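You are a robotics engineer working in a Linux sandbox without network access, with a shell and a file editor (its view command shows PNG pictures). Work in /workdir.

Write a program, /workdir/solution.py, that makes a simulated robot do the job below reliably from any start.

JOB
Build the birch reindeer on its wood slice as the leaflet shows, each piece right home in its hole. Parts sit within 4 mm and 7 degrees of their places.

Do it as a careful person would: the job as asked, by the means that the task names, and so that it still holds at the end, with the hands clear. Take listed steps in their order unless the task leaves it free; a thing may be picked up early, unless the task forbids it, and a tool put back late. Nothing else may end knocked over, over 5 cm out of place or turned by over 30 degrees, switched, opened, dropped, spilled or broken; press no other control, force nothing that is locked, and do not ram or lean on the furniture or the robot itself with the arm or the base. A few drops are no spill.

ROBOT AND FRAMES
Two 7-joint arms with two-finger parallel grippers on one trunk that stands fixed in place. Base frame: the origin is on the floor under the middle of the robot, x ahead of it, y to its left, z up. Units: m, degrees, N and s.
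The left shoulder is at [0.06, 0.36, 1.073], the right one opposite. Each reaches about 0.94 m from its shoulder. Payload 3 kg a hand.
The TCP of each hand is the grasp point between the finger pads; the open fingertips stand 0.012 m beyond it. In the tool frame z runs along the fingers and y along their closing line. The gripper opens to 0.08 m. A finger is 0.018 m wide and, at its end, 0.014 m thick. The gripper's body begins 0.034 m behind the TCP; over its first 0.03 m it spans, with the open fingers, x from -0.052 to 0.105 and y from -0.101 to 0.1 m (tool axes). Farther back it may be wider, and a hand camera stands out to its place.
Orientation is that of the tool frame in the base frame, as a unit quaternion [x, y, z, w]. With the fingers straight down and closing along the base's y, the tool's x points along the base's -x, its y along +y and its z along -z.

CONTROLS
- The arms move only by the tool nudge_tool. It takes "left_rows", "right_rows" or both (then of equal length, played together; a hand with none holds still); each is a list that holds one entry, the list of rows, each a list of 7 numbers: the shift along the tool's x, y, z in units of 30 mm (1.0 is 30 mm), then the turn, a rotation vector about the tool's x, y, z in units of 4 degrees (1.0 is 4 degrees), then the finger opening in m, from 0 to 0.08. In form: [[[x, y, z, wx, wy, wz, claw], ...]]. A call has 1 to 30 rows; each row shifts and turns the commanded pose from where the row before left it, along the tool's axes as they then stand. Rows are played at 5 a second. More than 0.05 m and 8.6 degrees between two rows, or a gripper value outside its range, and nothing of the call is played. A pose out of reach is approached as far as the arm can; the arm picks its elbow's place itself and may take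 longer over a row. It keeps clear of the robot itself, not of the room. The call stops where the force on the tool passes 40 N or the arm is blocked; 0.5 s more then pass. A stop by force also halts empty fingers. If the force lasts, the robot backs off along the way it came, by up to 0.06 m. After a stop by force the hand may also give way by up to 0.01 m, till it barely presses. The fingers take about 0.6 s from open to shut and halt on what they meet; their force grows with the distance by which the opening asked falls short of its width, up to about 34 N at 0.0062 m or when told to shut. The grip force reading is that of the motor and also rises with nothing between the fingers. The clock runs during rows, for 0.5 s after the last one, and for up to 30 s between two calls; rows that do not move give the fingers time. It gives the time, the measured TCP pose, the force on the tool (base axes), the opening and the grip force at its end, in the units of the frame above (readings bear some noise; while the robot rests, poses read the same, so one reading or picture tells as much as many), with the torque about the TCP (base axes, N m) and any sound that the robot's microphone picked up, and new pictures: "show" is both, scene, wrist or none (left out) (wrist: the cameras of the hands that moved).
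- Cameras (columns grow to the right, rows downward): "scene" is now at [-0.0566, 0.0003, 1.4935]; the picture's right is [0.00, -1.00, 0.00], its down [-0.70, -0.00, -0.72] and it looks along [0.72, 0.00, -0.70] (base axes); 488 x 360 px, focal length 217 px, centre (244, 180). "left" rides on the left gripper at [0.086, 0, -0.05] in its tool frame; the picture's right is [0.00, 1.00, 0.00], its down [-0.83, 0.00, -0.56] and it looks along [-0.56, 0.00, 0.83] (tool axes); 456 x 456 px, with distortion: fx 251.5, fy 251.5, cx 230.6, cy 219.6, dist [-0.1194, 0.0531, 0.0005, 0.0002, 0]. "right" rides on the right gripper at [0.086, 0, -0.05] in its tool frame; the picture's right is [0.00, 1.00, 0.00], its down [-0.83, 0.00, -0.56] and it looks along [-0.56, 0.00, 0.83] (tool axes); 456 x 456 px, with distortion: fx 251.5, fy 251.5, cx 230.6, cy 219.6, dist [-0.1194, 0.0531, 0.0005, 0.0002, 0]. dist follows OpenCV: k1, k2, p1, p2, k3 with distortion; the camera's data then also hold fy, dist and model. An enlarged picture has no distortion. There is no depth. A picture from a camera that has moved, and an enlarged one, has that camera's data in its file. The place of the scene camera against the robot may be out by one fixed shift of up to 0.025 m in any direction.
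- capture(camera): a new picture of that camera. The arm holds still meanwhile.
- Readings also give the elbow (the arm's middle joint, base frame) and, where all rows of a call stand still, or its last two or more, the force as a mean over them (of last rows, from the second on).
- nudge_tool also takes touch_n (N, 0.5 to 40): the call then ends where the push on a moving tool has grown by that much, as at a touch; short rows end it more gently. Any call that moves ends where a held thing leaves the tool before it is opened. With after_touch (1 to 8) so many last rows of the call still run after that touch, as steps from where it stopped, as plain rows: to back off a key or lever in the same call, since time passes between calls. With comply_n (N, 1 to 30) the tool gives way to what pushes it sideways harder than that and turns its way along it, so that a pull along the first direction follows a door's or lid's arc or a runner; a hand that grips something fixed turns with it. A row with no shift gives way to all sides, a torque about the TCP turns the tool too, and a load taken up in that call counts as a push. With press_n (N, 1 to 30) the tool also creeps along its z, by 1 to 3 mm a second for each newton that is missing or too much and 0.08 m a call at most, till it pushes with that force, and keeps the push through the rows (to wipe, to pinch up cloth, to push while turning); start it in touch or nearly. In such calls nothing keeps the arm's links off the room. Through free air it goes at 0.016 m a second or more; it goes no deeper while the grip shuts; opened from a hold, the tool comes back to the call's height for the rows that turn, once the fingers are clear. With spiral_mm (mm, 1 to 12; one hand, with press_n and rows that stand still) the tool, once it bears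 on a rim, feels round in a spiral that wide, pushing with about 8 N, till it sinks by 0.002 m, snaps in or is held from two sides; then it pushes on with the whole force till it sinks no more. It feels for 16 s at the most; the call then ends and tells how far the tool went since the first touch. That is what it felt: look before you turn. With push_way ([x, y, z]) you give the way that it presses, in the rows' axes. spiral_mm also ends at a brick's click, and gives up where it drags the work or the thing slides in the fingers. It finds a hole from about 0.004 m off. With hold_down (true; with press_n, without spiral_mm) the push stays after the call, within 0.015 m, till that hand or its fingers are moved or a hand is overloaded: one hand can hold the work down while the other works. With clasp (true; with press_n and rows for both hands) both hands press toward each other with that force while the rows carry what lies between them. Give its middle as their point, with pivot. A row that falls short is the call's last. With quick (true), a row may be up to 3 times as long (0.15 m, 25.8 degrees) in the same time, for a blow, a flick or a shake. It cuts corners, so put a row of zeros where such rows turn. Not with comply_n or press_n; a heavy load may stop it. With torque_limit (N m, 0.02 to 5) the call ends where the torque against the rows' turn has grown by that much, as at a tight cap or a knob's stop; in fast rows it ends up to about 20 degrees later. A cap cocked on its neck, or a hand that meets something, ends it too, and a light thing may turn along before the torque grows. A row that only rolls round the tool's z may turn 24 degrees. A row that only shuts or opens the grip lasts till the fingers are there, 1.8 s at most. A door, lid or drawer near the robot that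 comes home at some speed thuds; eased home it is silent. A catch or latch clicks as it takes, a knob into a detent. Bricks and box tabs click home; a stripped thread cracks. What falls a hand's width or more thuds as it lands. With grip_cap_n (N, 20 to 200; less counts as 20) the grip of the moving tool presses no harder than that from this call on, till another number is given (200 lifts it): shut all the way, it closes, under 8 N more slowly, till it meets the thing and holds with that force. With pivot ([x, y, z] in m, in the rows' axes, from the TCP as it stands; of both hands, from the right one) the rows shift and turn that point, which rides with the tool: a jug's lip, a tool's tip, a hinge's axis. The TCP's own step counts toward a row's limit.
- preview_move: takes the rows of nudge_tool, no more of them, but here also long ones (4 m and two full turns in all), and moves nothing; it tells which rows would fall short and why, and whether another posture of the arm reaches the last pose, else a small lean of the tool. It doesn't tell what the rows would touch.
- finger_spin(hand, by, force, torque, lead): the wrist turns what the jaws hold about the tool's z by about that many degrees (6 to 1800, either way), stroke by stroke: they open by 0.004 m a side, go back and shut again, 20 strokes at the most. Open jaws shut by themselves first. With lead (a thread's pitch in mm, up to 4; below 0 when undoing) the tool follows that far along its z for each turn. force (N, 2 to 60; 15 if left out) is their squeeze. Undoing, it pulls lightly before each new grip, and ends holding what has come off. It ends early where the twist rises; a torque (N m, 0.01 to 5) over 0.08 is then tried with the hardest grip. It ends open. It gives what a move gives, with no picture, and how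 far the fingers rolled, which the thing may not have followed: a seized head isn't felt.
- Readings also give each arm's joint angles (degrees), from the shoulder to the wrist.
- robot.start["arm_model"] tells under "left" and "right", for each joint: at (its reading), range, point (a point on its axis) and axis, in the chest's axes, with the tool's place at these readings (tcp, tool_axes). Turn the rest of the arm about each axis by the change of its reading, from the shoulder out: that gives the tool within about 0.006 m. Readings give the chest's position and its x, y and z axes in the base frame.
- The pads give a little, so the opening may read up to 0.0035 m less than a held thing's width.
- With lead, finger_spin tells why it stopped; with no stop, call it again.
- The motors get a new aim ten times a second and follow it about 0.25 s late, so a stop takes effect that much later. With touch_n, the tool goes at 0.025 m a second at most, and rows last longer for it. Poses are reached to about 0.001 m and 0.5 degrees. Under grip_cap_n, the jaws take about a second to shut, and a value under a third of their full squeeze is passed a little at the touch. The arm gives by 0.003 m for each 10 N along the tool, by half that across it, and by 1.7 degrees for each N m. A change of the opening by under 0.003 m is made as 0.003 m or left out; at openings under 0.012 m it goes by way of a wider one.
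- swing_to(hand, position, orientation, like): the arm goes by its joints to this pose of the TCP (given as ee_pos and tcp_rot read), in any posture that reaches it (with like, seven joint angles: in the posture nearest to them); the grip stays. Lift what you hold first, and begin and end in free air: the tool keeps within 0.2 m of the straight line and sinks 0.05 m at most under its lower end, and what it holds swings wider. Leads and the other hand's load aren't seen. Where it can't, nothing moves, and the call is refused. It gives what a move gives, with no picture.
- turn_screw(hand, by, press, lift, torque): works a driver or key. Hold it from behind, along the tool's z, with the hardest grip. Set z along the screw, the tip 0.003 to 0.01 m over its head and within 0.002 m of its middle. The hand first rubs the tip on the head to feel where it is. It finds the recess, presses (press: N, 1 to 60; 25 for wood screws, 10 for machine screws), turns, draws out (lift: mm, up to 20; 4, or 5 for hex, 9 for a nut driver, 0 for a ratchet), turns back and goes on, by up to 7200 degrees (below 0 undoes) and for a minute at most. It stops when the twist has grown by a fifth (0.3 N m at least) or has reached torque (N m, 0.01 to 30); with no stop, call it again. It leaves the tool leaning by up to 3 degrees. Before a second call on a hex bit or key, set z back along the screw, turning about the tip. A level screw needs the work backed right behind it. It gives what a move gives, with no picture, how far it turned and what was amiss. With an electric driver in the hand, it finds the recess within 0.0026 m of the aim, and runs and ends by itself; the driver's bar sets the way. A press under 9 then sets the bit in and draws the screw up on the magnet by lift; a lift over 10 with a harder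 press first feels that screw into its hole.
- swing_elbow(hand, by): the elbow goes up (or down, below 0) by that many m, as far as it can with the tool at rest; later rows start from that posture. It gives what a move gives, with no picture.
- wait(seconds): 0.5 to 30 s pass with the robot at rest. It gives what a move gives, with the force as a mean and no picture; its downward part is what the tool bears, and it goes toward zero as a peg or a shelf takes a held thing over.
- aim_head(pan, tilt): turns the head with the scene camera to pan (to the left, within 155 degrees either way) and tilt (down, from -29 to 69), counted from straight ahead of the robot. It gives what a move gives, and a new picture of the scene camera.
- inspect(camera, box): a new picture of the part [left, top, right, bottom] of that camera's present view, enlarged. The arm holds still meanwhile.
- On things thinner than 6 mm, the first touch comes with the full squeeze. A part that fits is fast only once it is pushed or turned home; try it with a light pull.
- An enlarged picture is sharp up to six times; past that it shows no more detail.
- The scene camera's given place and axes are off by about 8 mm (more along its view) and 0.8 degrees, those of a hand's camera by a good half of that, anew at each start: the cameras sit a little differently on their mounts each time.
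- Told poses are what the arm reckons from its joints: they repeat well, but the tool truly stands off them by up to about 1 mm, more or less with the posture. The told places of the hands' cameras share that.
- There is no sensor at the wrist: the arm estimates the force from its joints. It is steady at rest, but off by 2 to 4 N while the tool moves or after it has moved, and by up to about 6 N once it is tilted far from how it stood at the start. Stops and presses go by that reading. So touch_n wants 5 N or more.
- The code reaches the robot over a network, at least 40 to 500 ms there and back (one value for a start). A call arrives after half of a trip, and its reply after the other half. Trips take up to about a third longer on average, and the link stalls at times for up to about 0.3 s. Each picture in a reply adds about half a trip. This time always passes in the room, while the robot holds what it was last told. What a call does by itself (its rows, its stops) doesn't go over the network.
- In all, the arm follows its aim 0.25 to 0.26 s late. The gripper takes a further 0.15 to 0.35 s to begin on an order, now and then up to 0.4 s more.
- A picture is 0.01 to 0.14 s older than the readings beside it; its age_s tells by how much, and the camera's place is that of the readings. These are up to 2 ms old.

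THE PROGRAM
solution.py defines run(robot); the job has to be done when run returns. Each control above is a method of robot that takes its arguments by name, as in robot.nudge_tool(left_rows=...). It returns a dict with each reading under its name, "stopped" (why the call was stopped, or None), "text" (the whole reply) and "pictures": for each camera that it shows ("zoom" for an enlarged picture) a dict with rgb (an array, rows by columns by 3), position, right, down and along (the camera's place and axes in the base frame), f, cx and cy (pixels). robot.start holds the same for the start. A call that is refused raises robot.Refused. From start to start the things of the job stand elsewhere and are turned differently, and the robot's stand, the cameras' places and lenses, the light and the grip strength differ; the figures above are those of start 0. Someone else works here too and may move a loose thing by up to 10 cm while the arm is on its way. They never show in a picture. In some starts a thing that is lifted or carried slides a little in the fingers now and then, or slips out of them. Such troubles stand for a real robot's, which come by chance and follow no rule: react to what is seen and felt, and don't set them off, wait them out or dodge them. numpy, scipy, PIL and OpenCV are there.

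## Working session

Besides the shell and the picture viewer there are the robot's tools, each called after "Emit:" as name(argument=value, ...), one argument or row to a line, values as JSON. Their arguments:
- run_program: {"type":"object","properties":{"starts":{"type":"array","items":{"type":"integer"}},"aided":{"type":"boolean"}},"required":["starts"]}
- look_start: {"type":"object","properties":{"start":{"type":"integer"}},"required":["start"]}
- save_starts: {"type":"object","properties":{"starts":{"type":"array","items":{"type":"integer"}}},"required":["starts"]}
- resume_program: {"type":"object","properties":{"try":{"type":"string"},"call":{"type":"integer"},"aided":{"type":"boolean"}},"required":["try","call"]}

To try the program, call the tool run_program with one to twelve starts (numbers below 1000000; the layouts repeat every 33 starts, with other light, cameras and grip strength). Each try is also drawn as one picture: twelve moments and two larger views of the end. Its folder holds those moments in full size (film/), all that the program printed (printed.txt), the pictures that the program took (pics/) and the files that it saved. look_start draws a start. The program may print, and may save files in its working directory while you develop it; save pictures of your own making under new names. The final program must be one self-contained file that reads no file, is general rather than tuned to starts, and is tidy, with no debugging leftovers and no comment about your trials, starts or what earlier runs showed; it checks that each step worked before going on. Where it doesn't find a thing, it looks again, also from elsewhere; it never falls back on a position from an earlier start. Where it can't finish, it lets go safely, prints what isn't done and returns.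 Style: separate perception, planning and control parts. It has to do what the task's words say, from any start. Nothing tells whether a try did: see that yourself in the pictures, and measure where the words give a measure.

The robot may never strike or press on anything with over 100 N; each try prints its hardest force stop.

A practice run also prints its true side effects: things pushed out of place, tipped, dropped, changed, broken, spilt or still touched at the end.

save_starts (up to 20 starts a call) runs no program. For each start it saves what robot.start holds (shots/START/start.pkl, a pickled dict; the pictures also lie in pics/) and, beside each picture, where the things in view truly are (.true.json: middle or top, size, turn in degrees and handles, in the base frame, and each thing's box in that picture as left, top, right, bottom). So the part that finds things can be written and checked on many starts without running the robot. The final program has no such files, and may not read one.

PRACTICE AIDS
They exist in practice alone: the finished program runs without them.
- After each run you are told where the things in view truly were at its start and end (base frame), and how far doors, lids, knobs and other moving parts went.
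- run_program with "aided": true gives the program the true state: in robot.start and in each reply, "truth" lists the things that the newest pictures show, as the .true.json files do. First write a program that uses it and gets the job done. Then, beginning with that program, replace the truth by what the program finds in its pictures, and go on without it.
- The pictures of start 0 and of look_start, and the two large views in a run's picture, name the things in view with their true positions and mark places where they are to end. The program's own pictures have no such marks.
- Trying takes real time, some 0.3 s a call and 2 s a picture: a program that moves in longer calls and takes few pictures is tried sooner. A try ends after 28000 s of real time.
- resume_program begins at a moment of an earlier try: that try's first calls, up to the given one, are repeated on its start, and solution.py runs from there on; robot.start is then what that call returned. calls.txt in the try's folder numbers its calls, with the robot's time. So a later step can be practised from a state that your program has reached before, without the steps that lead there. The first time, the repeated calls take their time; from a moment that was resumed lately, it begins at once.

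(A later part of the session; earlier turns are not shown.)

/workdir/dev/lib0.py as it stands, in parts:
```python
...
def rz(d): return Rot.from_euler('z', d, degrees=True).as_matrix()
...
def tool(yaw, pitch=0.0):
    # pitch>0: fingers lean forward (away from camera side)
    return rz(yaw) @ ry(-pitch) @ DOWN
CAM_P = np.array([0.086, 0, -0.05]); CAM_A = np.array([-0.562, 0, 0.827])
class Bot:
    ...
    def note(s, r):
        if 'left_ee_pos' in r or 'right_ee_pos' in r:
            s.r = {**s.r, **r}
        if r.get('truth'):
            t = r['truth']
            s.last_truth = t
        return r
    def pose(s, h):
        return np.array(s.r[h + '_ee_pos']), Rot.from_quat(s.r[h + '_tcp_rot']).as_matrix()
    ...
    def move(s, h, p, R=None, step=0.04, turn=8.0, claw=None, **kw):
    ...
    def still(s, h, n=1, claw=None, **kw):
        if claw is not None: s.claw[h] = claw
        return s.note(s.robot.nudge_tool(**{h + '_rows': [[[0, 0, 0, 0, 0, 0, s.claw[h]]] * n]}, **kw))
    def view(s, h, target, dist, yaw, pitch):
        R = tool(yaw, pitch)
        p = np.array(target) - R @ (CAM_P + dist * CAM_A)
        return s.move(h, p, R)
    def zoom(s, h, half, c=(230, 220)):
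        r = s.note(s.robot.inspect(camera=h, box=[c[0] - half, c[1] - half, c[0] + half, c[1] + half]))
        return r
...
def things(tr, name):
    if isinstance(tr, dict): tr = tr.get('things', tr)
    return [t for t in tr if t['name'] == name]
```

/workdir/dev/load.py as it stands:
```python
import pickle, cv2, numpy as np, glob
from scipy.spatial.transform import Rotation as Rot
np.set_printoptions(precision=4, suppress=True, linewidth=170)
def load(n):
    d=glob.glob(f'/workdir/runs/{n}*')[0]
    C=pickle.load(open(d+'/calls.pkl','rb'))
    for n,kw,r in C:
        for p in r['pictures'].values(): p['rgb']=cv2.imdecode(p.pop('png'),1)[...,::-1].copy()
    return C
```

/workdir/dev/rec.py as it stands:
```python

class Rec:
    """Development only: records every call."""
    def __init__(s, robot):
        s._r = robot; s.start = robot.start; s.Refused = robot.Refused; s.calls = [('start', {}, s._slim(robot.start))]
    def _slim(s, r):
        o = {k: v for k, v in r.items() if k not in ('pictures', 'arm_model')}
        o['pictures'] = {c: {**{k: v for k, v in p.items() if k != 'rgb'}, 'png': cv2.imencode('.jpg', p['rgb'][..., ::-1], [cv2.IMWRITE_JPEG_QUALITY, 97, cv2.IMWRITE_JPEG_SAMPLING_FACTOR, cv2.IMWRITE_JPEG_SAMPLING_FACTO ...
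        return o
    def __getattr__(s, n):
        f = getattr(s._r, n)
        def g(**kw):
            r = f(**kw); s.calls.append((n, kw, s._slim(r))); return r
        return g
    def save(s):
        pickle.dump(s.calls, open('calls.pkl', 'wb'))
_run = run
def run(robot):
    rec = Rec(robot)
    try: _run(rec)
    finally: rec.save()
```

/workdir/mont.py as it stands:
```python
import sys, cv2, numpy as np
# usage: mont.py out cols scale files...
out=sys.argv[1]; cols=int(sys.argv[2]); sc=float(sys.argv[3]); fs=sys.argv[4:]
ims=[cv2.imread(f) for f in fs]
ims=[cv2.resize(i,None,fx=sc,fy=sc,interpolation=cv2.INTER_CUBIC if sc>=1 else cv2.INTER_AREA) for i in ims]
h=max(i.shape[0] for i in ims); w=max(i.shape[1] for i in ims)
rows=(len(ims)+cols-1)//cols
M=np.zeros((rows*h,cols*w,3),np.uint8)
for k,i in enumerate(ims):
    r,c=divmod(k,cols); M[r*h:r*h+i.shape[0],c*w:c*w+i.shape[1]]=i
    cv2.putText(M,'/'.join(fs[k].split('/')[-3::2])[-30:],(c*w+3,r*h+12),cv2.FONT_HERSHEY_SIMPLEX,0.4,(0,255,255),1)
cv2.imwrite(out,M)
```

View /workdir/pics/m.png

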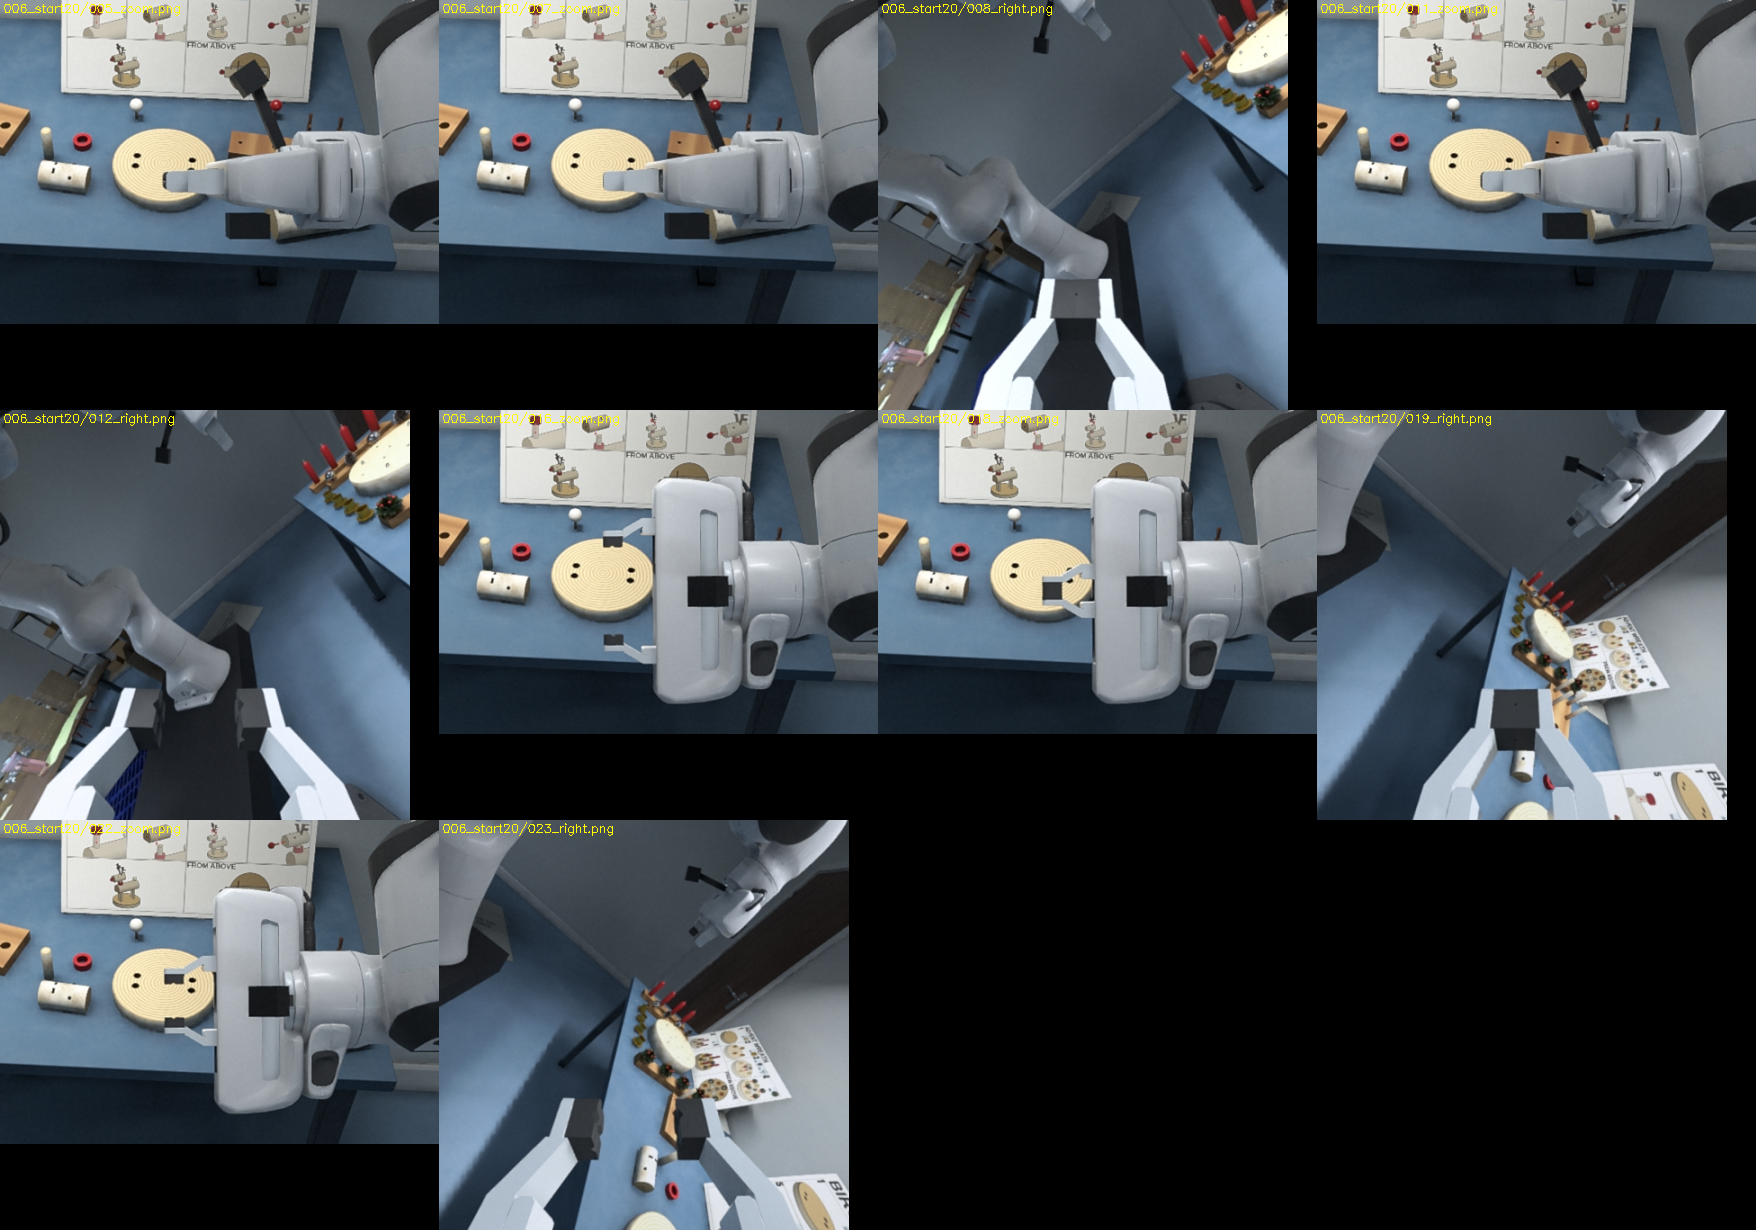

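```bash
cd /workdir; ls runs/006_start20/pics/*.png | xargs -n1 basename | tr '\n' ' '; python3 - <<'EOF'
import cv2,numpy as np,glob
F=sorted(glob.glob('runs/006_start20/pics/*zoom.png'))
a=cv2.imread(F[0])[40:290,160:460]; b=cv2.imread(F[3])[60:340,160:460]
M=np.zeros((560+300,1200,3),np.uint8)
M[:500,:600]=cv2.resize(a,None,fx=2,fy=2,interpolation=cv2.INTER_CUBIC); M[:560,600:]=cv2.resize(b,None,fx=2,fy=2,interpolation=cv2.INTER_CUBIC)
for i in range(4): M[560:,300*i:300*i+300]=cv2.resize(cv2.imread(F[6+i]),(300,300),interpolation=cv2.INTER_AREA)
cv2.imwrite('pics/m2.png',M)
EOF
```

```text
000_left.png 000_right.png 000_scene.png 005_zoom.png 007_zoom.png 008_right.png 011_zoom.png 012_right.png 016_zoom.png 018_zoom.png 019_right.png 022_zoom.png 023_right.png 028_zoom.png 031_zoom.png 033_zoom.png 036_zoom.png 038_zoom.png 041_zoom.png 043_zoom.png 046_zoom.png 
```

View /workdir/pics/m2.png

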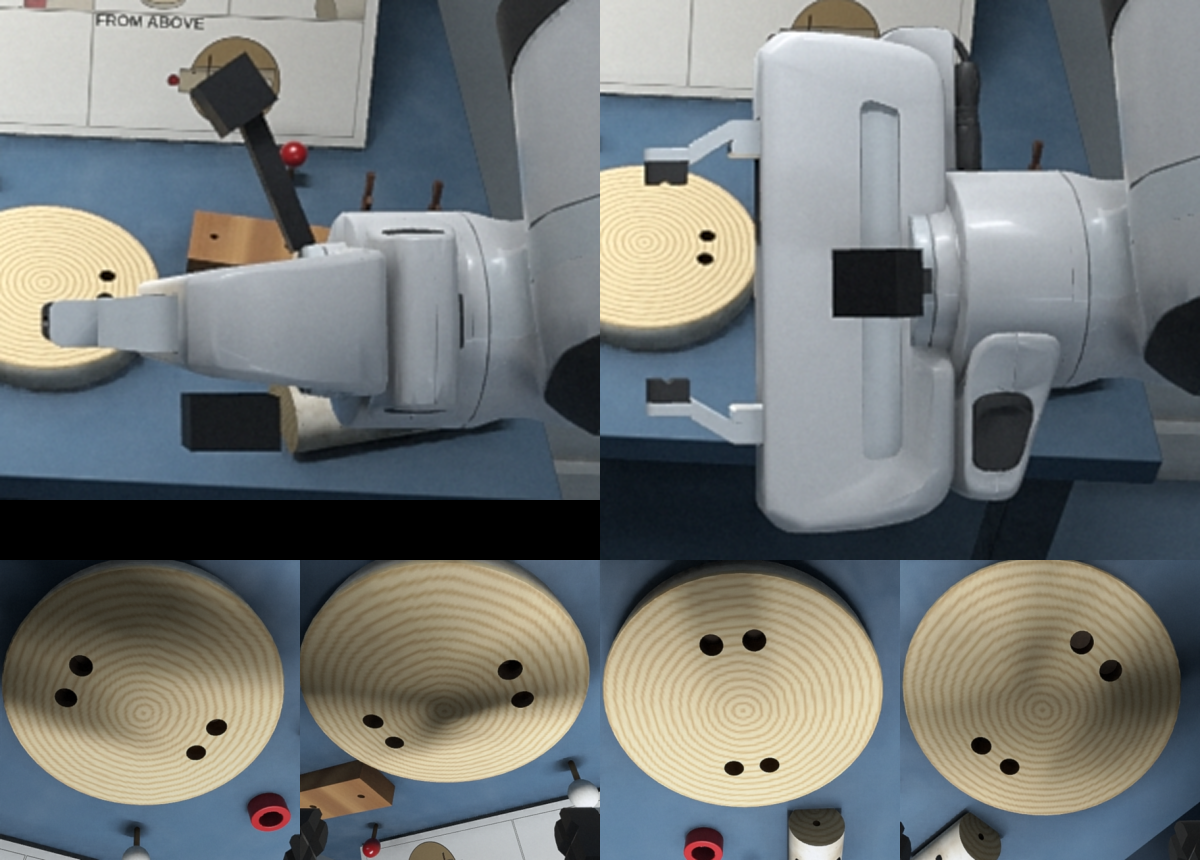

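```bash
cd /workdir; cat > dev/ba0.py <<'EOF'
import sys; sys.path.insert(0,'dev')
from load import *
from scipy.optimize import least_squares
from scipy import ndimage as ndi
def holes(p):
    g=cv2.GaussianBlur(p['rgb'].astype(np.float32).mean(2),(0,0),1.0)
    rgb=cv2.GaussianBlur(p['rgb'].astype(np.float32),(0,0),2)
    bg=cv2.morphologyEx(g,cv2.MORPH_CLOSE,cv2.getStructuringElement(cv2.MORPH_ELLIPSE,(61,61)))
    l,n=ndi.label(g<0.5*bg); out=[]
    for i in range(1,n+1):
        mm=ndi.binary_fill_holes(l==i)
        if not 250<mm.sum()<2500: continue
        ring=ndi.binary_dilation(mm,iterations=9)&~ndi.binary_dilation(mm,iterations=4)
        if np.mean(rgb[ring][:,0]>1.05*rgb[ring][:,2])<0.98: continue
        c=cv2.findContours(mm.astype(np.uint8),0,1)[0][0][:,0].astype(np.float32)
        e=cv2.fitEllipse(c); t=np.linspace(0,2*np.pi,60,endpoint=False); a=np.radians(e[2]); A=np.array([[np.cos(a),-np.sin(a)],[np.sin(a),np.cos(a)]])
        P=e[0]+np.c_[e[1][0]/2*np.cos(t),e[1][1]/2*np.sin(t)]@A.T; N=np.c_[np.cos(t)/e[1][0],np.sin(t)/e[1][1]]@A.T; N/=np.linalg.norm(N,axis=1)[:,None]
        s=np.arange(-4,4.01,0.25); Q=P[:,None]+s[None,:,None]*N[:,None]
        pr=ndi.map_coordinates(g,[Q[...,1],Q[...,0]],order=3); d=np.gradient(pr,axis=1); d=np.maximum(d-0.5*d.max(1,keepdims=True),0)
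        E=P+N*((d*s).sum(1)/d.sum(1))[:,None]
        e=cv2.fitEllipse(E.astype(np.float32)); out.append([*e[0],max(e[1])/2])
    return np.array(out)
if __name__=='__main__':
  C=load(sys.argv[1]); hand='right'
  V=[]
  for n,kw,r in C:
    if hand+'_ee_pos' in r: last=r
    if n=='inspect' and kw['camera']==hand:
        p=r['pictures']['zoom']; H=holes(p)
        if len(H)!=4: print('skip',len(H)); continue
        Rc=np.c_[p['right'],p['down'],p['along']]
        d=np.c_[(H[:,0]-p['cx'])/p['f'],(H[:,1]-p['cy'])/p['f'],np.ones(4)]@Rc.T
        X=p['position']+d*((0.764-p['position'][2])/d[:,2])[:,None]
        c=X.mean(0); o=np.argsort(np.arctan2(*(X-c)[:,:2].T[::-1])); 
        V.append((p,H[o],np.array(last[hand+'_ee_pos']),Rot.from_quat(last[hand+'_tcp_rot']).as_matrix(),X[o]))
        print(c, H[:,2].mean()/p['f']*np.linalg.norm(c-p['position']))
  a=np.radians(34.2); M=np.array([[0,1,0],[-np.cos(a),0,-np.sin(a)],[-np.sin(a),0,np.cos(a)]]).T
  for mode in('cam','tcp'):
    def res(x):
        out=[]
        for p,H,t,R,_ in V:
            if mode=='cam': Rc=Rot.from_matrix(np.c_[p['right'],p['down'],p['along']]).as_matrix(); pc=p['position']
            else: Rc=R@M; pc=t+R@[0.086,0,-0.05]
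            pc=pc+Rc@x[:3]; Rc=Rc@Rot.from_rotvec(x[3:6]).as_matrix()
            Q=(x[6:].reshape(4,3)-pc)@Rc
            out.append(((Q[:,:2]/Q[:,2:]-(H[:,:2]+0.5-[p['cx'],p['cy']])/p['f'])*Q[:,2:]*1000).ravel())
        return np.concatenate(out)
    s=least_squares(res,np.r_[np.zeros(6),V[0][4].ravel()],x_scale=0.001)
    X=s.x[6:].reshape(4,3)
    print(mode,s.x[:3]*1000,np.degrees(s.x[3:6]),'rms',np.sqrt(np.mean(s.fun**2)),X.mean(0),np.linalg.norm(X-np.roll(X,1,0),axis=1))
    print(s.fun.reshape(-1,4,2).mean(1).T)
EOF
python3 dev/ba0.py 006
```

```text
skip 5
[0.6811 0.0207 0.764 ] 0.006569812808429887
skip 5
[0.6863 0.0265 0.764 ] 0.006429025351948881
[0.6823 0.0276 0.764 ] 0.006419983191159308
skip 5
[0.6856 0.0205 0.764 ] 0.006372450434197772
[0.6842 0.0199 0.764 ] 0.006342964909274875
cam [ 2.999  -0.511   9.2098] [ 0.1214  0.1759 -0.1084] rms 0.03456773069245049 [0.6833 0.0239 0.7627] [0.0837 0.0219 0.0837 0.0219]
[[-0.0114 -0.0006  0.0006  0.0217 -0.0102]
 [ 0.0227  0.0189 -0.0178 -0.0048 -0.019 ]]
tcp [ 3.5466 -0.6651  7.4974] [0.0439 0.0642 0.19  ] rms 0.20030610004849494 [0.6824 0.0231 0.764 ] [0.0841 0.0221 0.0841 0.022 ]
[[ 0.0333 -0.3833  0.3185 -0.0283  0.0599]
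 [ 0.064   0.1978  0.0279 -0.2211 -0.0686]]
```

```bash
cd /workdir; cat >> dev/lib0.py <<'EOF'
def Bot_go(s, h, p, R=None, fine=0, **kw):
    s.cmd[h] = s.pose(h)
    R = s.cmd[h][1] if R is None else R
    r = s.move(h, p, R, **kw)
    if 'reach' in r['text']: print('REACH', [l for l in r['text'].split('\n') if 'reach' in l])
    for _ in range(fine):
        s.cmd[h] = s.pose(h); r = s.move(h, p, R)
    return r
Bot.go = Bot_go
def Bot_show(s, h, tag, ref=(0, 0, 0)):
    r = s.r
    extra = [l for l in r['text'].split('\n') if not l.startswith(('t:', 'left_', 'right_', 'chest', 'head', 'left joints', 'right joints'))]
    print(tag, 't', r['t'], 'p', np.round((np.array(r[h + '_ee_pos']) - ref) * 1000, 1), 'F', r[h + '_ft_force'], 'w', r[h + '_width'], r[h + '_grip_force'], extra)
Bot.show = Bot_show
def Bot_swing(b, h, p, R, **kw):
    r = b.note(b.robot.swing_to(hand=h, position=[float(x) for x in p], orientation=[float(x) for x in Rot.from_matrix(R).as_quat()], **kw))
    b.cmd[h] = (np.array(p), R)
Bot.swing = Bot_swing
def tr_of(b, name):
    return [(t['centre'], t['yaw'], t['tilt'], t['foot_top_z']) for t in things(b.last_truth, name)]
EOF
cat > dev/e3.py <<'EOF'
def run(robot):
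    b = Bot(robot)
    tr = robot.start['truth']
    h = 'left'
    b.go('right', [0.45, -0.4, 1.1])
    S = np.array([0.6824, 0.0231, 0.764]); a = rz(-94)
    for dist, yaw, pitch in [(0.2, -25, 0), (0.16, 30, 10), (0.25, -80, 0), (0.18, -130, 0), (0.18, -180, -20), (0.3, -25, 0), (0.2, -25, -10), (0.2, -25, 20), (0.2, 60, 0), (0.14, 0, 0)]:
        b.cmd[h] = b.pose(h); b.view(h, S, dist, yaw, pitch); b.show(h, 'cal', b.cmd[h][0])
        b.note(robot.wait(seconds=0.5)); b.show(h, '   ', b.cmd[h][0])
        b.zoom(h, int(251 * 0.06 / dist))
    b.go(h, [0.65, 0.1, 0.95], tool(0))
    legs = [np.array(t['centre']) for t in things(tr, 'thin birch leg')]
    holes = [S + a @ [x, y, 0] for x, y in [(0.042, 0.011), (-0.042, 0.011), (0.042, -0.011), (-0.042, -0.011)]]
    for i, (off, pitch) in enumerate([((0, 0), 0), ((0.0015, 0), 0), ((0, 0), 20), ((0, 0.003), 0)]):
        L = legs[i] * [1, 1, 0] + [0, 0, 0.816]
        R = tool(-4, pitch)
        b.go(h, L + [0, 0, 0.12], R, claw=0.035)
        b.go(h, L + [0, 0, 0.04], R, fine=1); b.show(h, 'hover', L)
        b.go(h, L, R, step=0.02); b.show(h, 'at', L)
        b.still(h, 1, claw=0.0); b.show(h, 'shut', L)
        b.move(h, b.cmd[h][0] + [0, 0, 0.004]); b.show(h, 'lift', L)
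        b.move(h, b.cmd[h][0] + [0, 0, 0.10], step=0.02); b.show(h, 'lift', L)
        H = holes[i] + [*off, 0.070]
        b.go(h, H + [0, 0, 0.08], R)
        b.go(h, H + [0, 0, 0.005], R, step=0.02, fine=1); b.show(h, 'above', H)
        b.note(robot.inspect(camera=h, box=[130, 140, 330, 340])); print(tr_of(b, 'thin birch leg'))
        if i == 0:
            for k in range(13):
                b.move(h, b.cmd[h][0] - [0, 0, 0.002]); b.show(h, 'down', H)
        else:
            b.move(h, b.cmd[h][0] - [0, 0, 0.025], step=0.005, touch_n=8); b.show(h, 'touch', H)
        way = [float(x) for x in R.T @ [0, 0, -1]]
        if i == 3:
            b.still(h, 5, press_n=15, spiral_mm=5); b.show(h, 'spiral', H)
        b.still(h, 10, press_n=25, push_way=way); b.show(h, 'press', H)
        b.note(robot.inspect(camera=h, box=[130, 140, 330, 340])); print(tr_of(b, 'thin birch leg'))
        b.still(h, 1, claw=0.03); b.show(h, 'open', H)
        b.go(h, H + [0, 0, 0.07], R)
        b.note(robot.capture(camera=h)); print(tr_of(b, 'thin birch leg'), tr_of(b, 'small birch slice'))
EOF
cat dev/lib0.py dev/e3.py dev/rec.py > solution.py
```

```text
(no output)
```

Emit:
run_program(
  starts=[20],
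  aided=true,
)

```text
start 20: the program ran to its end; ended at 181 s after 113 calls; force stops 0; side effects: none; picture: runs/007_start20/film.png
truly, at the start (base frame, m): small birch slice middle [0.682, 0.023, 0.752], turned -94.0 degrees; thin birch leg middle [0.76, 0.395, 0.788], turned -106.0 degrees; thin birch leg middle [0.817, 0.378, 0.788], turned -106.0 degrees; thin birch leg middle [0.744, 0.342, 0.788], turned -106.0 degrees; thin birch leg middle [0.802, 0.325, 0.788], turned -106.0 degrees; reindeer body middle [0.599, -0.196, 0.761], turned -75.0 degrees; thick birch neck middle [0.706, 0.203, 0.77], turned -16.0 degrees; red collar ring middle [0.738, 0.154, 0.747], turned 172.0 degrees; reindeer head middle [0.655, 0.171, 0.757], turned 83.0 degrees; brown antler middle [0.736, -0.239, 0.781], turned -8.0 degrees; brown antler middle [0.742, -0.195, 0.781], turned -8.0 degrees; red nose middle [0.823, -0.155, 0.758], turned 19.0 degrees; white pompom tail middle [0.807, 0.073, 0.76], turned 9.0 degrees; boxwood pick middle [0.618, 0.46, 0.773], turned -90.0 degrees; antler block middle [0.729, -0.165, 0.75], turned -8.0 degrees; boxwood pick middle [0.696, 0.46, 0.773], turned -90.0 degrees
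truly, at the end (base frame, m): small birch slice middle [0.682, 0.023, 0.752], turned -94.0 degrees; thin birch leg middle [0.69, -0.019, 0.792], turned -109.0 degrees; thin birch leg middle [0.696, 0.064, 0.792], turned -109.0 degrees; thin birch leg middle [0.668, -0.017, 0.792], turned -109.0 degrees; thin birch leg middle [0.675, 0.066, 0.793], turned -109.0 degrees; reindeer body middle [0.599, -0.196, 0.761], turned -75.0 degrees; thick birch neck middle [0.706, 0.203, 0.77], turned -16.0 degrees; red collar ring middle [0.738, 0.154, 0.747], turned 172.0 degrees; reindeer head middle [0.655, 0.171, 0.757], turned 83.0 degrees; brown antler middle [0.736, -0.239, 0.781], turned -8.0 degrees; brown antler middle [0.742, -0.195, 0.781], turned -8.0 degrees; red nose middle [0.823, -0.155, 0.758], turned 19.0 degrees; white pompom tail middle [0.807, 0.073, 0.76], turned 9.0 degrees; antler block middle [0.729, -0.165, 0.75], turned -8.0 degrees; reindeer leaflet middle [0.958, -0.005, 0.873], turned -91.0 degrees; leg block middle [0.772, 0.334, 0.75], turned -106.0 degrees
 142.6 p [ 2.4 -0.8 -0.6] F [-0.5, 1.3, 24.9] w 0.0115 33.4 []
[([0.691, -0.019, 0.792], -109.0, 0, [0.75, 0.835]), ([0.696, 0.064, 0.792], -109.0, 0, [0.75, 0.835]), ([0.671, -0.017, 0.806], -108.0, 2, [0.764, 0.849]), ([0.801, 0.326, 0.788], -106.0, 0, [0.746, 0.831])]
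open t 145.2 p [ -0.2   0.  -15.5] F [1.1, -1.5, -0.4] w 0.0295 0.1 []
[([0.69, -0.019, 0.792], -110.0, 0, [0.75, 0.835]), ([0.696, 0.065, 0.792], -109.0, 0, [0.75, 0.835]), ([0.668, -0.017, 0.793], -109.0, 0, [0.75, 0.835]), ([0.801, 0.326, 0.788], -106.0, 0, [0.746, 0.831])] [([0.682, 0.024, 0.752], -94.0, 0, [0.74, 0.764])]
hover t 152.8 p [-0.7  0.4 38.4] F [0.2, -2.2, 0.3] w 0.0346 0.1 []
at t 154.2 p [ 0.3 -0.7  0.7] F [0.3, -1.9, 0.3] w 0.0346 0.1 []
shut t 155.7 p [ 0.2 -0.4  0.3] F [0.4, -1.6, -0.1] w 0.0118 33.1 []
lift t 156.8 p [ 0.1 -0.5  4.2] F [0.7, -2.3, -0.8] w 0.0118 32.9 []
lift t 158.7 p [  0.1  -0.2 104.7] F [0.0, -1.9, -1.0] w 0.0118 32.9 []
above t 164.1 p [-0.2 -0.3  4.9] F [-0.2, -2.2, -1.4] w 0.0118 33.1 []
[([0.69, -0.019, 0.792], -110.0, 0, [0.75, 0.835]), ([0.696, 0.065, 0.792], -109.0, 0, [0.75, 0.835]), ([0.668, -0.017, 0.793], -109.0, 0, [0.75, 0.835]), ([0.673, 0.069, 0.811], -107.0, 0, [0.769, 0.854])]
STOP stopped in row 4 (left hand): the force on the tool changed by as much as was asked; the commanded pose now lies on the row's line, as far along as the tool got
touch t 166.5 p [-0.3  0.5  0.2] F [-0.3, -2.6, -0.2] w 0.0118 33.0 ["stopped in row 4 (left hand): the force on the tool changed by as much as was asked; the commanded pose now lies on the row's line, as far along as the tool got"]
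spiral t 173.1 p [  1.6  -4.2 -14. ] F [0.0, -1.6, 0.1] w 0.0115 33.6 ['the left tool went since the first touch: [0.0016, -0.0042, -0.0143]', 'stopped in row 5 (left hand): it sank and bears again, or is held from two sides; the commanded pose is now the measured one']
press t 176.1 p [  3.7  -4.9 -14.4] F [-4.1, 1.0, 24.1] w 0.0115 33.1 []
[([0.69, -0.019, 0.792], -109.0, 0, [0.75, 0.835]), ([0.696, 0.064, 0.792], -109.0, 0, [0.75, 0.835]), ([0.668, -0.017, 0.792], -109.0, 0, [0.75, 0.835]), ([0.676, 0.065, 0.793], -109.0, 3, [0.75, 0.835])]
open t 178.6 p [  4.5  -4.5 -14.8] F [-1.0, -2.9, -0.6] w 0.0295 0.0 []
[([0.69, -0.019, 0.792], -109.0, 0, [0.75, 0.835]), ([0.696, 0.064, 0.792], -109.0, 0, [0.75, 0.835]), ([0.668, -0.017, 0.792], -109.0, 0, [0.75, 0.835]), ([0.675, 0.066, 0.793], -109.0, 1, [0.75, 0.835])] [([0.682, 0.023, 0.752], -94.0, 0, [0.74, 0.764])]
```

```bash
cd /workdir; grep -v '^\[(\[' runs/007_start20/printed.txt | cut -c1-260 | head -75; sed -i "s/hand='right'/hand=sys.argv[2]/; s/if len(H)!=4:/if len(V)>=10 or kw['box'][1]==140: continue\n        if len(H)!=4:/" dev/ba0.py; python3 dev/ba0.py 007 left
```

```text
cal t 5.1 p [-0.4  0.   0.1] F [-0.5, -1.7, -0.3] w 0.0799 0.0 []
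    t 6.5 p [-0.8  0.2  0. ] F [0.3, -2.5, -0.3] w 0.0799 0.1 []
cal t 9.7 p [ 0.4 -0.3 -0.2] F [0.3, -1.4, -1.1] w 0.0799 0.0 []
    t 11.1 p [-0.1 -0.4  0.1] F [0.8, -1.9, -1.2] w 0.0799 0.1 []
cal t 15.4 p [-0.   0.1  0.8] F [0.2, -2.4, -2.1] w 0.0799 0.1 []
    t 17.0 p [0.4 0.5 0.4] F [0.3, -2.2, -1.8] w 0.0799 0.0 []
cal t 20.0 p [ 0.1 -0.3 -0.2] F [-0.5, -2.5, -1.4] w 0.0799 0.0 []
    t 21.5 p [ 0.1 -0.  -0.2] F [-0.6, -2.4, -1.2] w 0.0799 0.1 []
cal t 24.4 p [-0.  -0.6 -0.1] F [0.4, -1.9, 0.3] w 0.0799 0.1 []
    t 25.9 p [-0.1 -0.5 -0.2] F [0.5, -1.8, 0.1] w 0.0799 0.0 []
cal t 31.6 p [ 0.2 -0.2  0.5] F [-0.5, -2.1, -1.1] w 0.0799 0.1 []
    t 33.0 p [0.3 0.1 0.2] F [-0.4, -2.2, -0.8] w 0.0799 0.1 []
cal t 35.2 p [-0.6 -0.3 -0.1] F [0.1, -2.5, -1.4] w 0.0799 0.0 []
    t 36.7 p [-0.6 -0.2  0.1] F [-0.2, -2.0, -1.2] w 0.0799 0.0 []
cal t 39.0 p [-0.2 -0.2  0.5] F [1.6, -3.5, -1.9] w 0.0799 0.1 []
    t 40.4 p [-0.  -0.2  0.3] F [1.4, -3.4, -1.7] w 0.0799 0.3 []
cal t 44.1 p [ 0.1 -0.4  0.7] F [0.6, -2.4, -0.6] w 0.0799 0.0 []
    t 45.6 p [ 0.3 -0.   0.6] F [0.3, -2.2, -0.7] w 0.0799 0.1 []
cal t 48.8 p [-0.3 -0.1 -1. ] F [0.5, -1.9, -0.9] w 0.0799 0.1 []
    t 50.2 p [-0.4 -0.1 -0.8] F [0.3, -1.9, -0.9] w 0.0799 0.0 []
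hover t 58.0 p [ 0.  -0.5 39.7] F [-0.6, -2.5, -0.9] w 0.035 0.1 []
at t 59.4 p [-0.2  0.1 -0.5] F [-0.3, -2.3, 0.0] w 0.035 0.0 []
shut t 60.9 p [-0.3  0.  -0.6] F [0.1, -2.4, -0.1] w 0.0115 33.2 []
lift t 62.1 p [-0.4 -0.1  3.2] F [0.5, -2.2, -0.9] w 0.0115 32.7 []
lift t 64.1 p [ -0.5  -0.3 103.2] F [0.0, -3.0, -1.1] w 0.0115 32.9 []
above t 70.0 p [0.1 0.2 4.4] F [0.2, -1.8, 0.3] w 0.0115 33.6 []
down t 71.8 p [-0.2  0.1  2.4] F [0.2, -1.9, 1.0] w 0.0115 33.0 []
down t 72.8 p [-0.1 -0.   0.5] F [-0.4, -2.0, 0.9] w 0.0115 32.6 []
down t 74.0 p [-0.1  0.3 -1.5] F [-0.4, -2.4, 0.8] w 0.0115 32.6 []
down t 75.1 p [-0.   0.1 -3.6] F [-0.5, -2.4, 0.6] w 0.0115 33.1 []
down t 76.2 p [-0.1  0.1 -5.8] F [-0.9, -2.4, 0.1] w 0.0115 32.8 []
down t 77.4 p [-0.   0.2 -7.6] F [-0.6, -2.1, 1.1] w 0.0115 33.1 []
down t 78.5 p [ 0.1  0.3 -9.4] F [-0.6, -1.7, 1.0] w 0.0115 32.6 []
down t 79.6 p [  0.1   0.1 -11.6] F [-0.8, -2.1, 0.5] w 0.0115 33.4 []
down t 80.7 p [ -0.4  -0.1 -13.6] F [-1.2, -2.1, 0.5] w 0.0115 32.9 []
down t 81.8 p [  0.1  -0.  -14.6] F [-1.7, -1.7, 2.2] w 0.0115 33.4 []
down t 82.9 p [  0.2  -0.  -14.6] F [-2.6, -1.2, 6.6] w 0.0115 33.5 []
down t 84.1 p [  0.4  -0.2 -14.6] F [-3.5, -0.4, 10.0] w 0.0115 33.3 []
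down t 85.2 p [  0.6  -0.2 -14.6] F [-4.4, -1.1, 12.8] w 0.0115 33.3 []
press t 88.2 p [  2.2  -0.9 -14.8] F [-4.1, -0.5, 23.1] w 0.0115 32.6 []
open t 90.5 p [  2.5  -0.8 -15.1] F [-0.8, -2.3, -0.3] w 0.0295 0.0 []
hover t 98.5 p [ 0.  -0.2 39.7] F [0.6, -1.8, -1.1] w 0.0346 0.1 []
at t 99.8 p [0.1 0.5 0.7] F [0.1, -1.9, -1.1] w 0.0346 0.0 []
shut t 101.4 p [0.  0.3 0.3] F [0.5, -1.5, -1.3] w 0.0115 32.7 []
lift t 102.5 p [-0.2  0.2  3.8] F [0.5, -1.4, -1.9] w 0.0115 33.8 []
lift t 104.4 p [ -0.4   0.6 103.3] F [1.4, -2.9, -1.5] w 0.0115 33.5 []
above t 110.0 p [-0.   0.2  4.6] F [0.0, -1.6, 0.5] w 0.0115 33.1 []
STOP stopped in row 4 (left hand): the force on the tool changed by as much as was asked; the commanded pose now lies on the row's line, as far along as the tool got
touch t 112.2 p [ 0.9 -0.1 -0.6] F [0.4, -2.2, -0.2] w 0.0115 32.7 ["stopped in row 4 (left hand): the force on the tool changed by as much as was asked; the commanded pose now lies on the row's line, as far along as the tool got"]
press t 115.1 p [  3.6  -1.1 -15.2] F [-4.6, -0.1, 24.4] w 0.0115 33.1 []
open t 117.8 p [  3.9  -1.  -15.3] F [-1.0, -1.4, -1.6] w 0.0295 0.0 []
hover t 125.2 p [ 0.3  0.2 40.3] F [0.7, -3.0, -1.0] w 0.0346 0.1 []
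at t 126.7 p [-0.7 -0.8  0.5] F [0.7, -2.7, 0.7] w 0.0346 0.1 []
shut t 128.4 p [-0.9 -0.4  0. ] F [0.6, -2.6, 0.2] w 0.0118 32.7 []
lift t 129.6 p [-0.9 -0.2  3.8] F [1.0, -2.0, -0.9] w 0.0118 33.4 []
lift t 131.5 p [ -0.9   0.4 104. ] F [1.1, -3.1, -0.9] w 0.0118 33.0 []
above t 137.3 p [1.  1.2 5.2] F [0.1, -1.2, 0.2] w 0.0118 32.7 []
STOP stopped in row 4 (left hand): the force on the tool changed by as much as was asked; the commanded pose now lies on the row's line, as far along as the tool got
touch t 139.7 p [ 0.9  1.1 -0. ] F [0.6, -1.4, 0.9] w 0.0115 33.4 ["stopped in row 4 (left hand): the force on the tool changed by as much as was asked; the commanded pose now lies on the row's line, as far along as the tool got"]
press t 142.6 p [ 2.4 -0.8 -0.6] F [-0.5, 1.3, 24.9] w 0.0115 33.4 []
open t 145.2 p [ -0.2   0.  -15.5] F [1.1, -1.5, -0.4] w 0.0295 0.1 []
hover t 152.8 p [-0.7  0.4 38.4] F [0.2, -2.2, 0.3] w 0.0346 0.1 []
at t 154.2 p [ 0.3 -0.7  0.7] F [0.3, -1.9, 0.3] w 0.0346 0.1 []
shut t 155.7 p [ 0.2 -0.4  0.3] F [0.4, -1.6, -0.1] w 0.0118 33.1 []
lift t 156.8 p [ 0.1 -0.5  4.2] F [0.7, -2.3, -0.8] w 0.0118 32.9 []
lift t 158.7 p [  0.1  -0.2 104.7] F [0.0, -1.9, -1.0] w 0.0118 32.9 []
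above t 164.1 p [-0.2 -0.3  4.9] F [-0.2, -2.2, -1.4] w 0.0118 33.1 []
STOP stopped in row 4 (left hand): the force on the tool changed by as much as was asked; the commanded pose now lies on the row's line, as far along as the tool got
touch t 166.5 p [-0.3  0.5  0.2] F [-0.3, -2.6, -0.2] w 0.0118 33.0 ["stopped in row 4 (left hand): the force on the tool changed by as much as was asked; the commanded pose now lies on the row's line, as far along as the tool got"]
spiral t 173.1 p [  1.6  -4.2 -14. ] F [0.0, -1.6, 0.1] w 0.0115 33.6 ['the left tool went since the first touch: [0.0016, -0.0042, -0.0143]', 'stopped in row 5 (left hand): it sank and bears again, or is held from two sides; the commanded pose is now the meas
press t 176.1 p [  3.7  -4.9 -14.4] F [-4.1, 1.0, 24.1] w 0.0115 33.1 []
open t 178.6 p [  4.5  -4.5 -14.8] F [-1.0, -2.9, -0.6] w 0.0295 0.0 []
[0.6843 0.0226 0.764 ] 0.006177467182644064
skip 5
skip 5
[0.6816 0.0218 0.764 ] 0.006225688552156165
[0.6815 0.0231 0.764 ] 0.0061577728228668265
[0.6831 0.0236 0.764 ] 0.006064805699171047
[0.6842 0.0227 0.764 ] 0.0061620776277023686
[0.6848 0.0224 0.764 ] 0.006189682797360074
[0.6832 0.0243 0.764 ] 0.006150261480811765
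[0.685 0.023 0.764] 0.006313815025791158
cam [ 0.6505 -3.3688 -0.2718] [-0.6324 -0.2644 -0.0812] rms 0.07540945880116941 [0.6828 0.0231 0.7643] [0.084 0.022 0.084 0.022]
[[ 0.0278  0.0567  0.0678  0.005  -0.0738  0.0294 -0.0912 -0.0217]
 [-0.0811 -0.0645  0.0751  0.0424 -0.1485  0.0183  0.1097  0.0487]]
tcp [ 0.9941 -3.2817 -0.2345] [-0.6112 -0.3468  0.0514] rms 0.07236214054419385 [0.6824 0.0229 0.764 ] [0.0839 0.022  0.0839 0.022 ]
[[-0.0502  0.0049  0.0217  0.0293 -0.1811  0.0817  0.051   0.0427]
 [ 0.1235 -0.09    0.0023 -0.0426 -0.0103 -0.0002  0.0443 -0.027 ]]/workdir/dev/ba0.py:20: RuntimeWarning: invalid value encountered in divide
  E=P+N*((d*s).sum(1)/d.sum(1))[:,None]
```

```bash
cd /workdir; cat > dev/e4.py <<'EOF'
def run(robot):
    b = Bot(robot)
    h = 'left'
    S = np.array([0.6824, 0.0231, 0.764]); a = rz(-94)
    holes = [S + a @ [x, y, 0] for x, y in [(0.042, 0.011), (-0.042, 0.011), (0.042, -0.011), (-0.042, -0.011)]]
    R = tool(-4)
    for i in (3, 2):
        H = holes[i] + [0, 0, 0.056]
        b.go(h, H + [0, 0, 0.05], R, claw=0.03, fine=1)
        b.go(h, H, R, step=0.02); b.still(h, 1, claw=0.0); b.show(h, 'shut', H)
        for k in range(4):
            b.move(h, b.cmd[h][0] + [0, 0, 0.0015]); b.show(h, 'pull', H)
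        b.note(robot.capture(camera=h)); print(tr_of(b, 'thin birch leg'), tr_of(b, 'small birch slice'))
        b.move(h, b.cmd[h][0] - [0, 0, 0.006]); b.show(h, 'back', H)
        b.still(h, 1, claw=0.03)
        b.go(h, H + [0, 0, 0.05], R)
    def shot(h, T, dist, yaw, pitch, size):
        R = tool(yaw, pitch); p = np.array(T) - R @ (CAM_P + dist * CAM_A)
        b.go(h, p, R); b.still(h, 4); b.zoom(h, max(38, int(251 * size / dist)))
    b.go(h, [0.65, 0.15, 1.0], R, claw=0.08)
    for T, size in [((0.655, 0.171, 0.757), 0.045), ((0.706, 0.203, 0.77), 0.04), ((0.738, 0.154, 0.747), 0.025)]:
        for dist, yaw, pitch in [(0.22, 0, -10), (0.27, -80, 20), (0.27, 70, 20)]:
            shot(h, T, dist, yaw, pitch, size)
    shot(h, (0.655, 0.171, 0.757), 0.3, -40, 25, 0.045)
    b.go(h, [0.55, 0.35, 1.05], R)
    h = 'right'
    b.go(h, [0.6, -0.2, 1.0], tool(0), claw=0.08)
    for T, size in [((0.599, -0.196, 0.761), 0.08), ((0.739, -0.217, 0.781), 0.055), ((0.823, -0.155, 0.758), 0.025)]:
        for dist, yaw, pitch in [(0.25, 0, 0), (0.29, -70, 20), (0.29, 80, 20)]:
            shot(h, T, dist, yaw, pitch, size)
    shot(h, (0.739, -0.217, 0.781), 0.36, 82, 35, 0.055)
    for dist, yaw, pitch in [(0.29, 20, 10), (0.3, 70, 20)]:
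        shot(h, (0.807, 0.073, 0.76), dist, yaw, pitch, 0.025)
EOF
cat dev/lib0.py dev/e4.py dev/rec.py > solution.py
```

```text
(no output)
```

Emit:
resume_program(
  try="007_start20",
  call=112,
  aided=true,
)

```text
start 20: the program ran to its end; ended at 345 s after 93 calls; force stops 0; side effects: none; picture: runs/008_start20/film.png
truly, at the start (base frame, m): small birch slice middle [0.682, 0.023, 0.752], turned -94.0 degrees; thin birch leg middle [0.76, 0.395, 0.788], turned -106.0 degrees; thin birch leg middle [0.817, 0.378, 0.788], turned -106.0 degrees; thin birch leg middle [0.744, 0.342, 0.788], turned -106.0 degrees; thin birch leg middle [0.802, 0.325, 0.788], turned -106.0 degrees; reindeer body middle [0.599, -0.196, 0.761], turned -75.0 degrees; thick birch neck middle [0.706, 0.203, 0.77], turned -16.0 degrees; red collar ring middle [0.738, 0.154, 0.747], turned 172.0 degrees; reindeer head middle [0.655, 0.171, 0.757], turned 83.0 degrees; brown antler middle [0.736, -0.239, 0.781], turned -8.0 degrees; brown antler middle [0.742, -0.195, 0.781], turned -8.0 degrees; red nose middle [0.823, -0.155, 0.758], turned 19.0 degrees; white pompom tail middle [0.807, 0.073, 0.76], turned 9.0 degrees; boxwood pick middle [0.618, 0.46, 0.773], turned -90.0 degrees; antler block middle [0.729, -0.165, 0.75], turned -8.0 degrees; boxwood pick middle [0.696, 0.46, 0.773], turned -90.0 degrees
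truly, at the end (base frame, m): small birch slice middle [0.682, 0.024, 0.752], turned -94.0 degrees; thin birch leg middle [0.69, -0.019, 0.792], turned -109.0 degrees; thin birch leg middle [0.696, 0.065, 0.792], turned -109.0 degrees; thin birch leg middle [0.667, -0.017, 0.793], turned -109.0 degrees; thin birch leg middle [0.674, 0.067, 0.792], turned -109.0 degrees; reindeer body middle [0.599, -0.196, 0.761], turned -75.0 degrees; thick birch neck middle [0.706, 0.203, 0.77], turned -16.0 degrees; red collar ring middle [0.738, 0.154, 0.747], turned 172.0 degrees; reindeer head middle [0.655, 0.171, 0.757], turned 83.0 degrees; brown antler middle [0.742, -0.195, 0.781], turned -8.0 degrees; red nose middle [0.823, -0.155, 0.758], turned 19.0 degrees; white pompom tail middle [0.807, 0.073, 0.76], turned 9.0 degrees; antler block middle [0.729, -0.165, 0.75], turned -8.0 degrees; reindeer leaflet middle [0.958, -0.005, 0.873], turned -91.0 degrees; boxwood pick middle [0.618, 0.46, 0.773], turned -90.0 degrees; boxwood pick middle [0.696, 0.46, 0.773], turned -90.0 degrees
shut t 185.9 p [-0.1  0.5 -0.9] F [-0.4, -2.7, -0.8] w 0.0115 32.9 []
pull t 187.0 p [-0.2  0.4  1.3] F [-0.6, -2.0, -1.3] w 0.0115 33.1 []
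pull t 188.2 p [0.  0.8 2.3] F [-0.4, -2.1, -1.4] w 0.0115 33.4 []
pull t 189.3 p [-0.2  0.7  3.4] F [0.0, -1.7, -1.3] w 0.0115 33.0 []
pull t 190.4 p [-0.4  0.5  5.2] F [0.0, -1.7, -1.4] w 0.0115 33.3 []
[([0.69, -0.019, 0.792], -109.0, 0, [0.75, 0.835]), ([0.696, 0.065, 0.792], -109.0, 0, [0.75, 0.835]), ([0.668, -0.017, 0.792], -109.0, 0, [0.75, 0.835]), ([0.674, 0.067, 0.799], -109.0, 0, [0.756, 0.841])] [([0.682, 0.024, 0.752], -94.0, 0, [0.74, 0.764])]
back t 192.2 p [-0.3  0.4 -0.4] F [0.4, -1.8, -1.2] w 0.0115 34.1 []
shut t 201.0 p [-0.3  0.  -0. ] F [1.0, -1.4, -0.9] w 0.0115 32.9 []
pull t 202.2 p [-0.1  0.   0.9] F [1.0, -1.2, -1.3] w 0.0115 33.3 []
pull t 203.4 p [-0.2  0.1  2.3] F [0.4, -1.4, -1.6] w 0.0115 33.3 []
pull t 204.5 p [-0.2 -0.2  4.9] F [0.3, -1.8, -1.7] w 0.0115 33.2 []
pull t 205.7 p [0.3 0.1 5.9] F [0.7, -2.1, -2.3] w 0.0115 32.6 []
[([0.69, -0.019, 0.792], -109.0, 0, [0.75, 0.835]), ([0.696, 0.065, 0.792], -109.0, 0, [0.75, 0.835]), ([0.668, -0.018, 0.798], -109.0, 0, [0.756, 0.841]), ([0.674, 0.067, 0.793], -109.0, 0, [0.75, 0.835])] [([0.682, 0.024, 0.752], -94.0, 0, [0.74, 0.764])]
back t 207.6 p [ 0.  0. -0.] F [0.6, -3.0, -1.1] w 0.0115 33.0 []
```

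```bash
cd /workdir; python3 mont.py pics/m3.png 6 0.62 $(ls runs/008_start20/pics/*zoom.png | tail -n 22)
```

```text
(no output)
```

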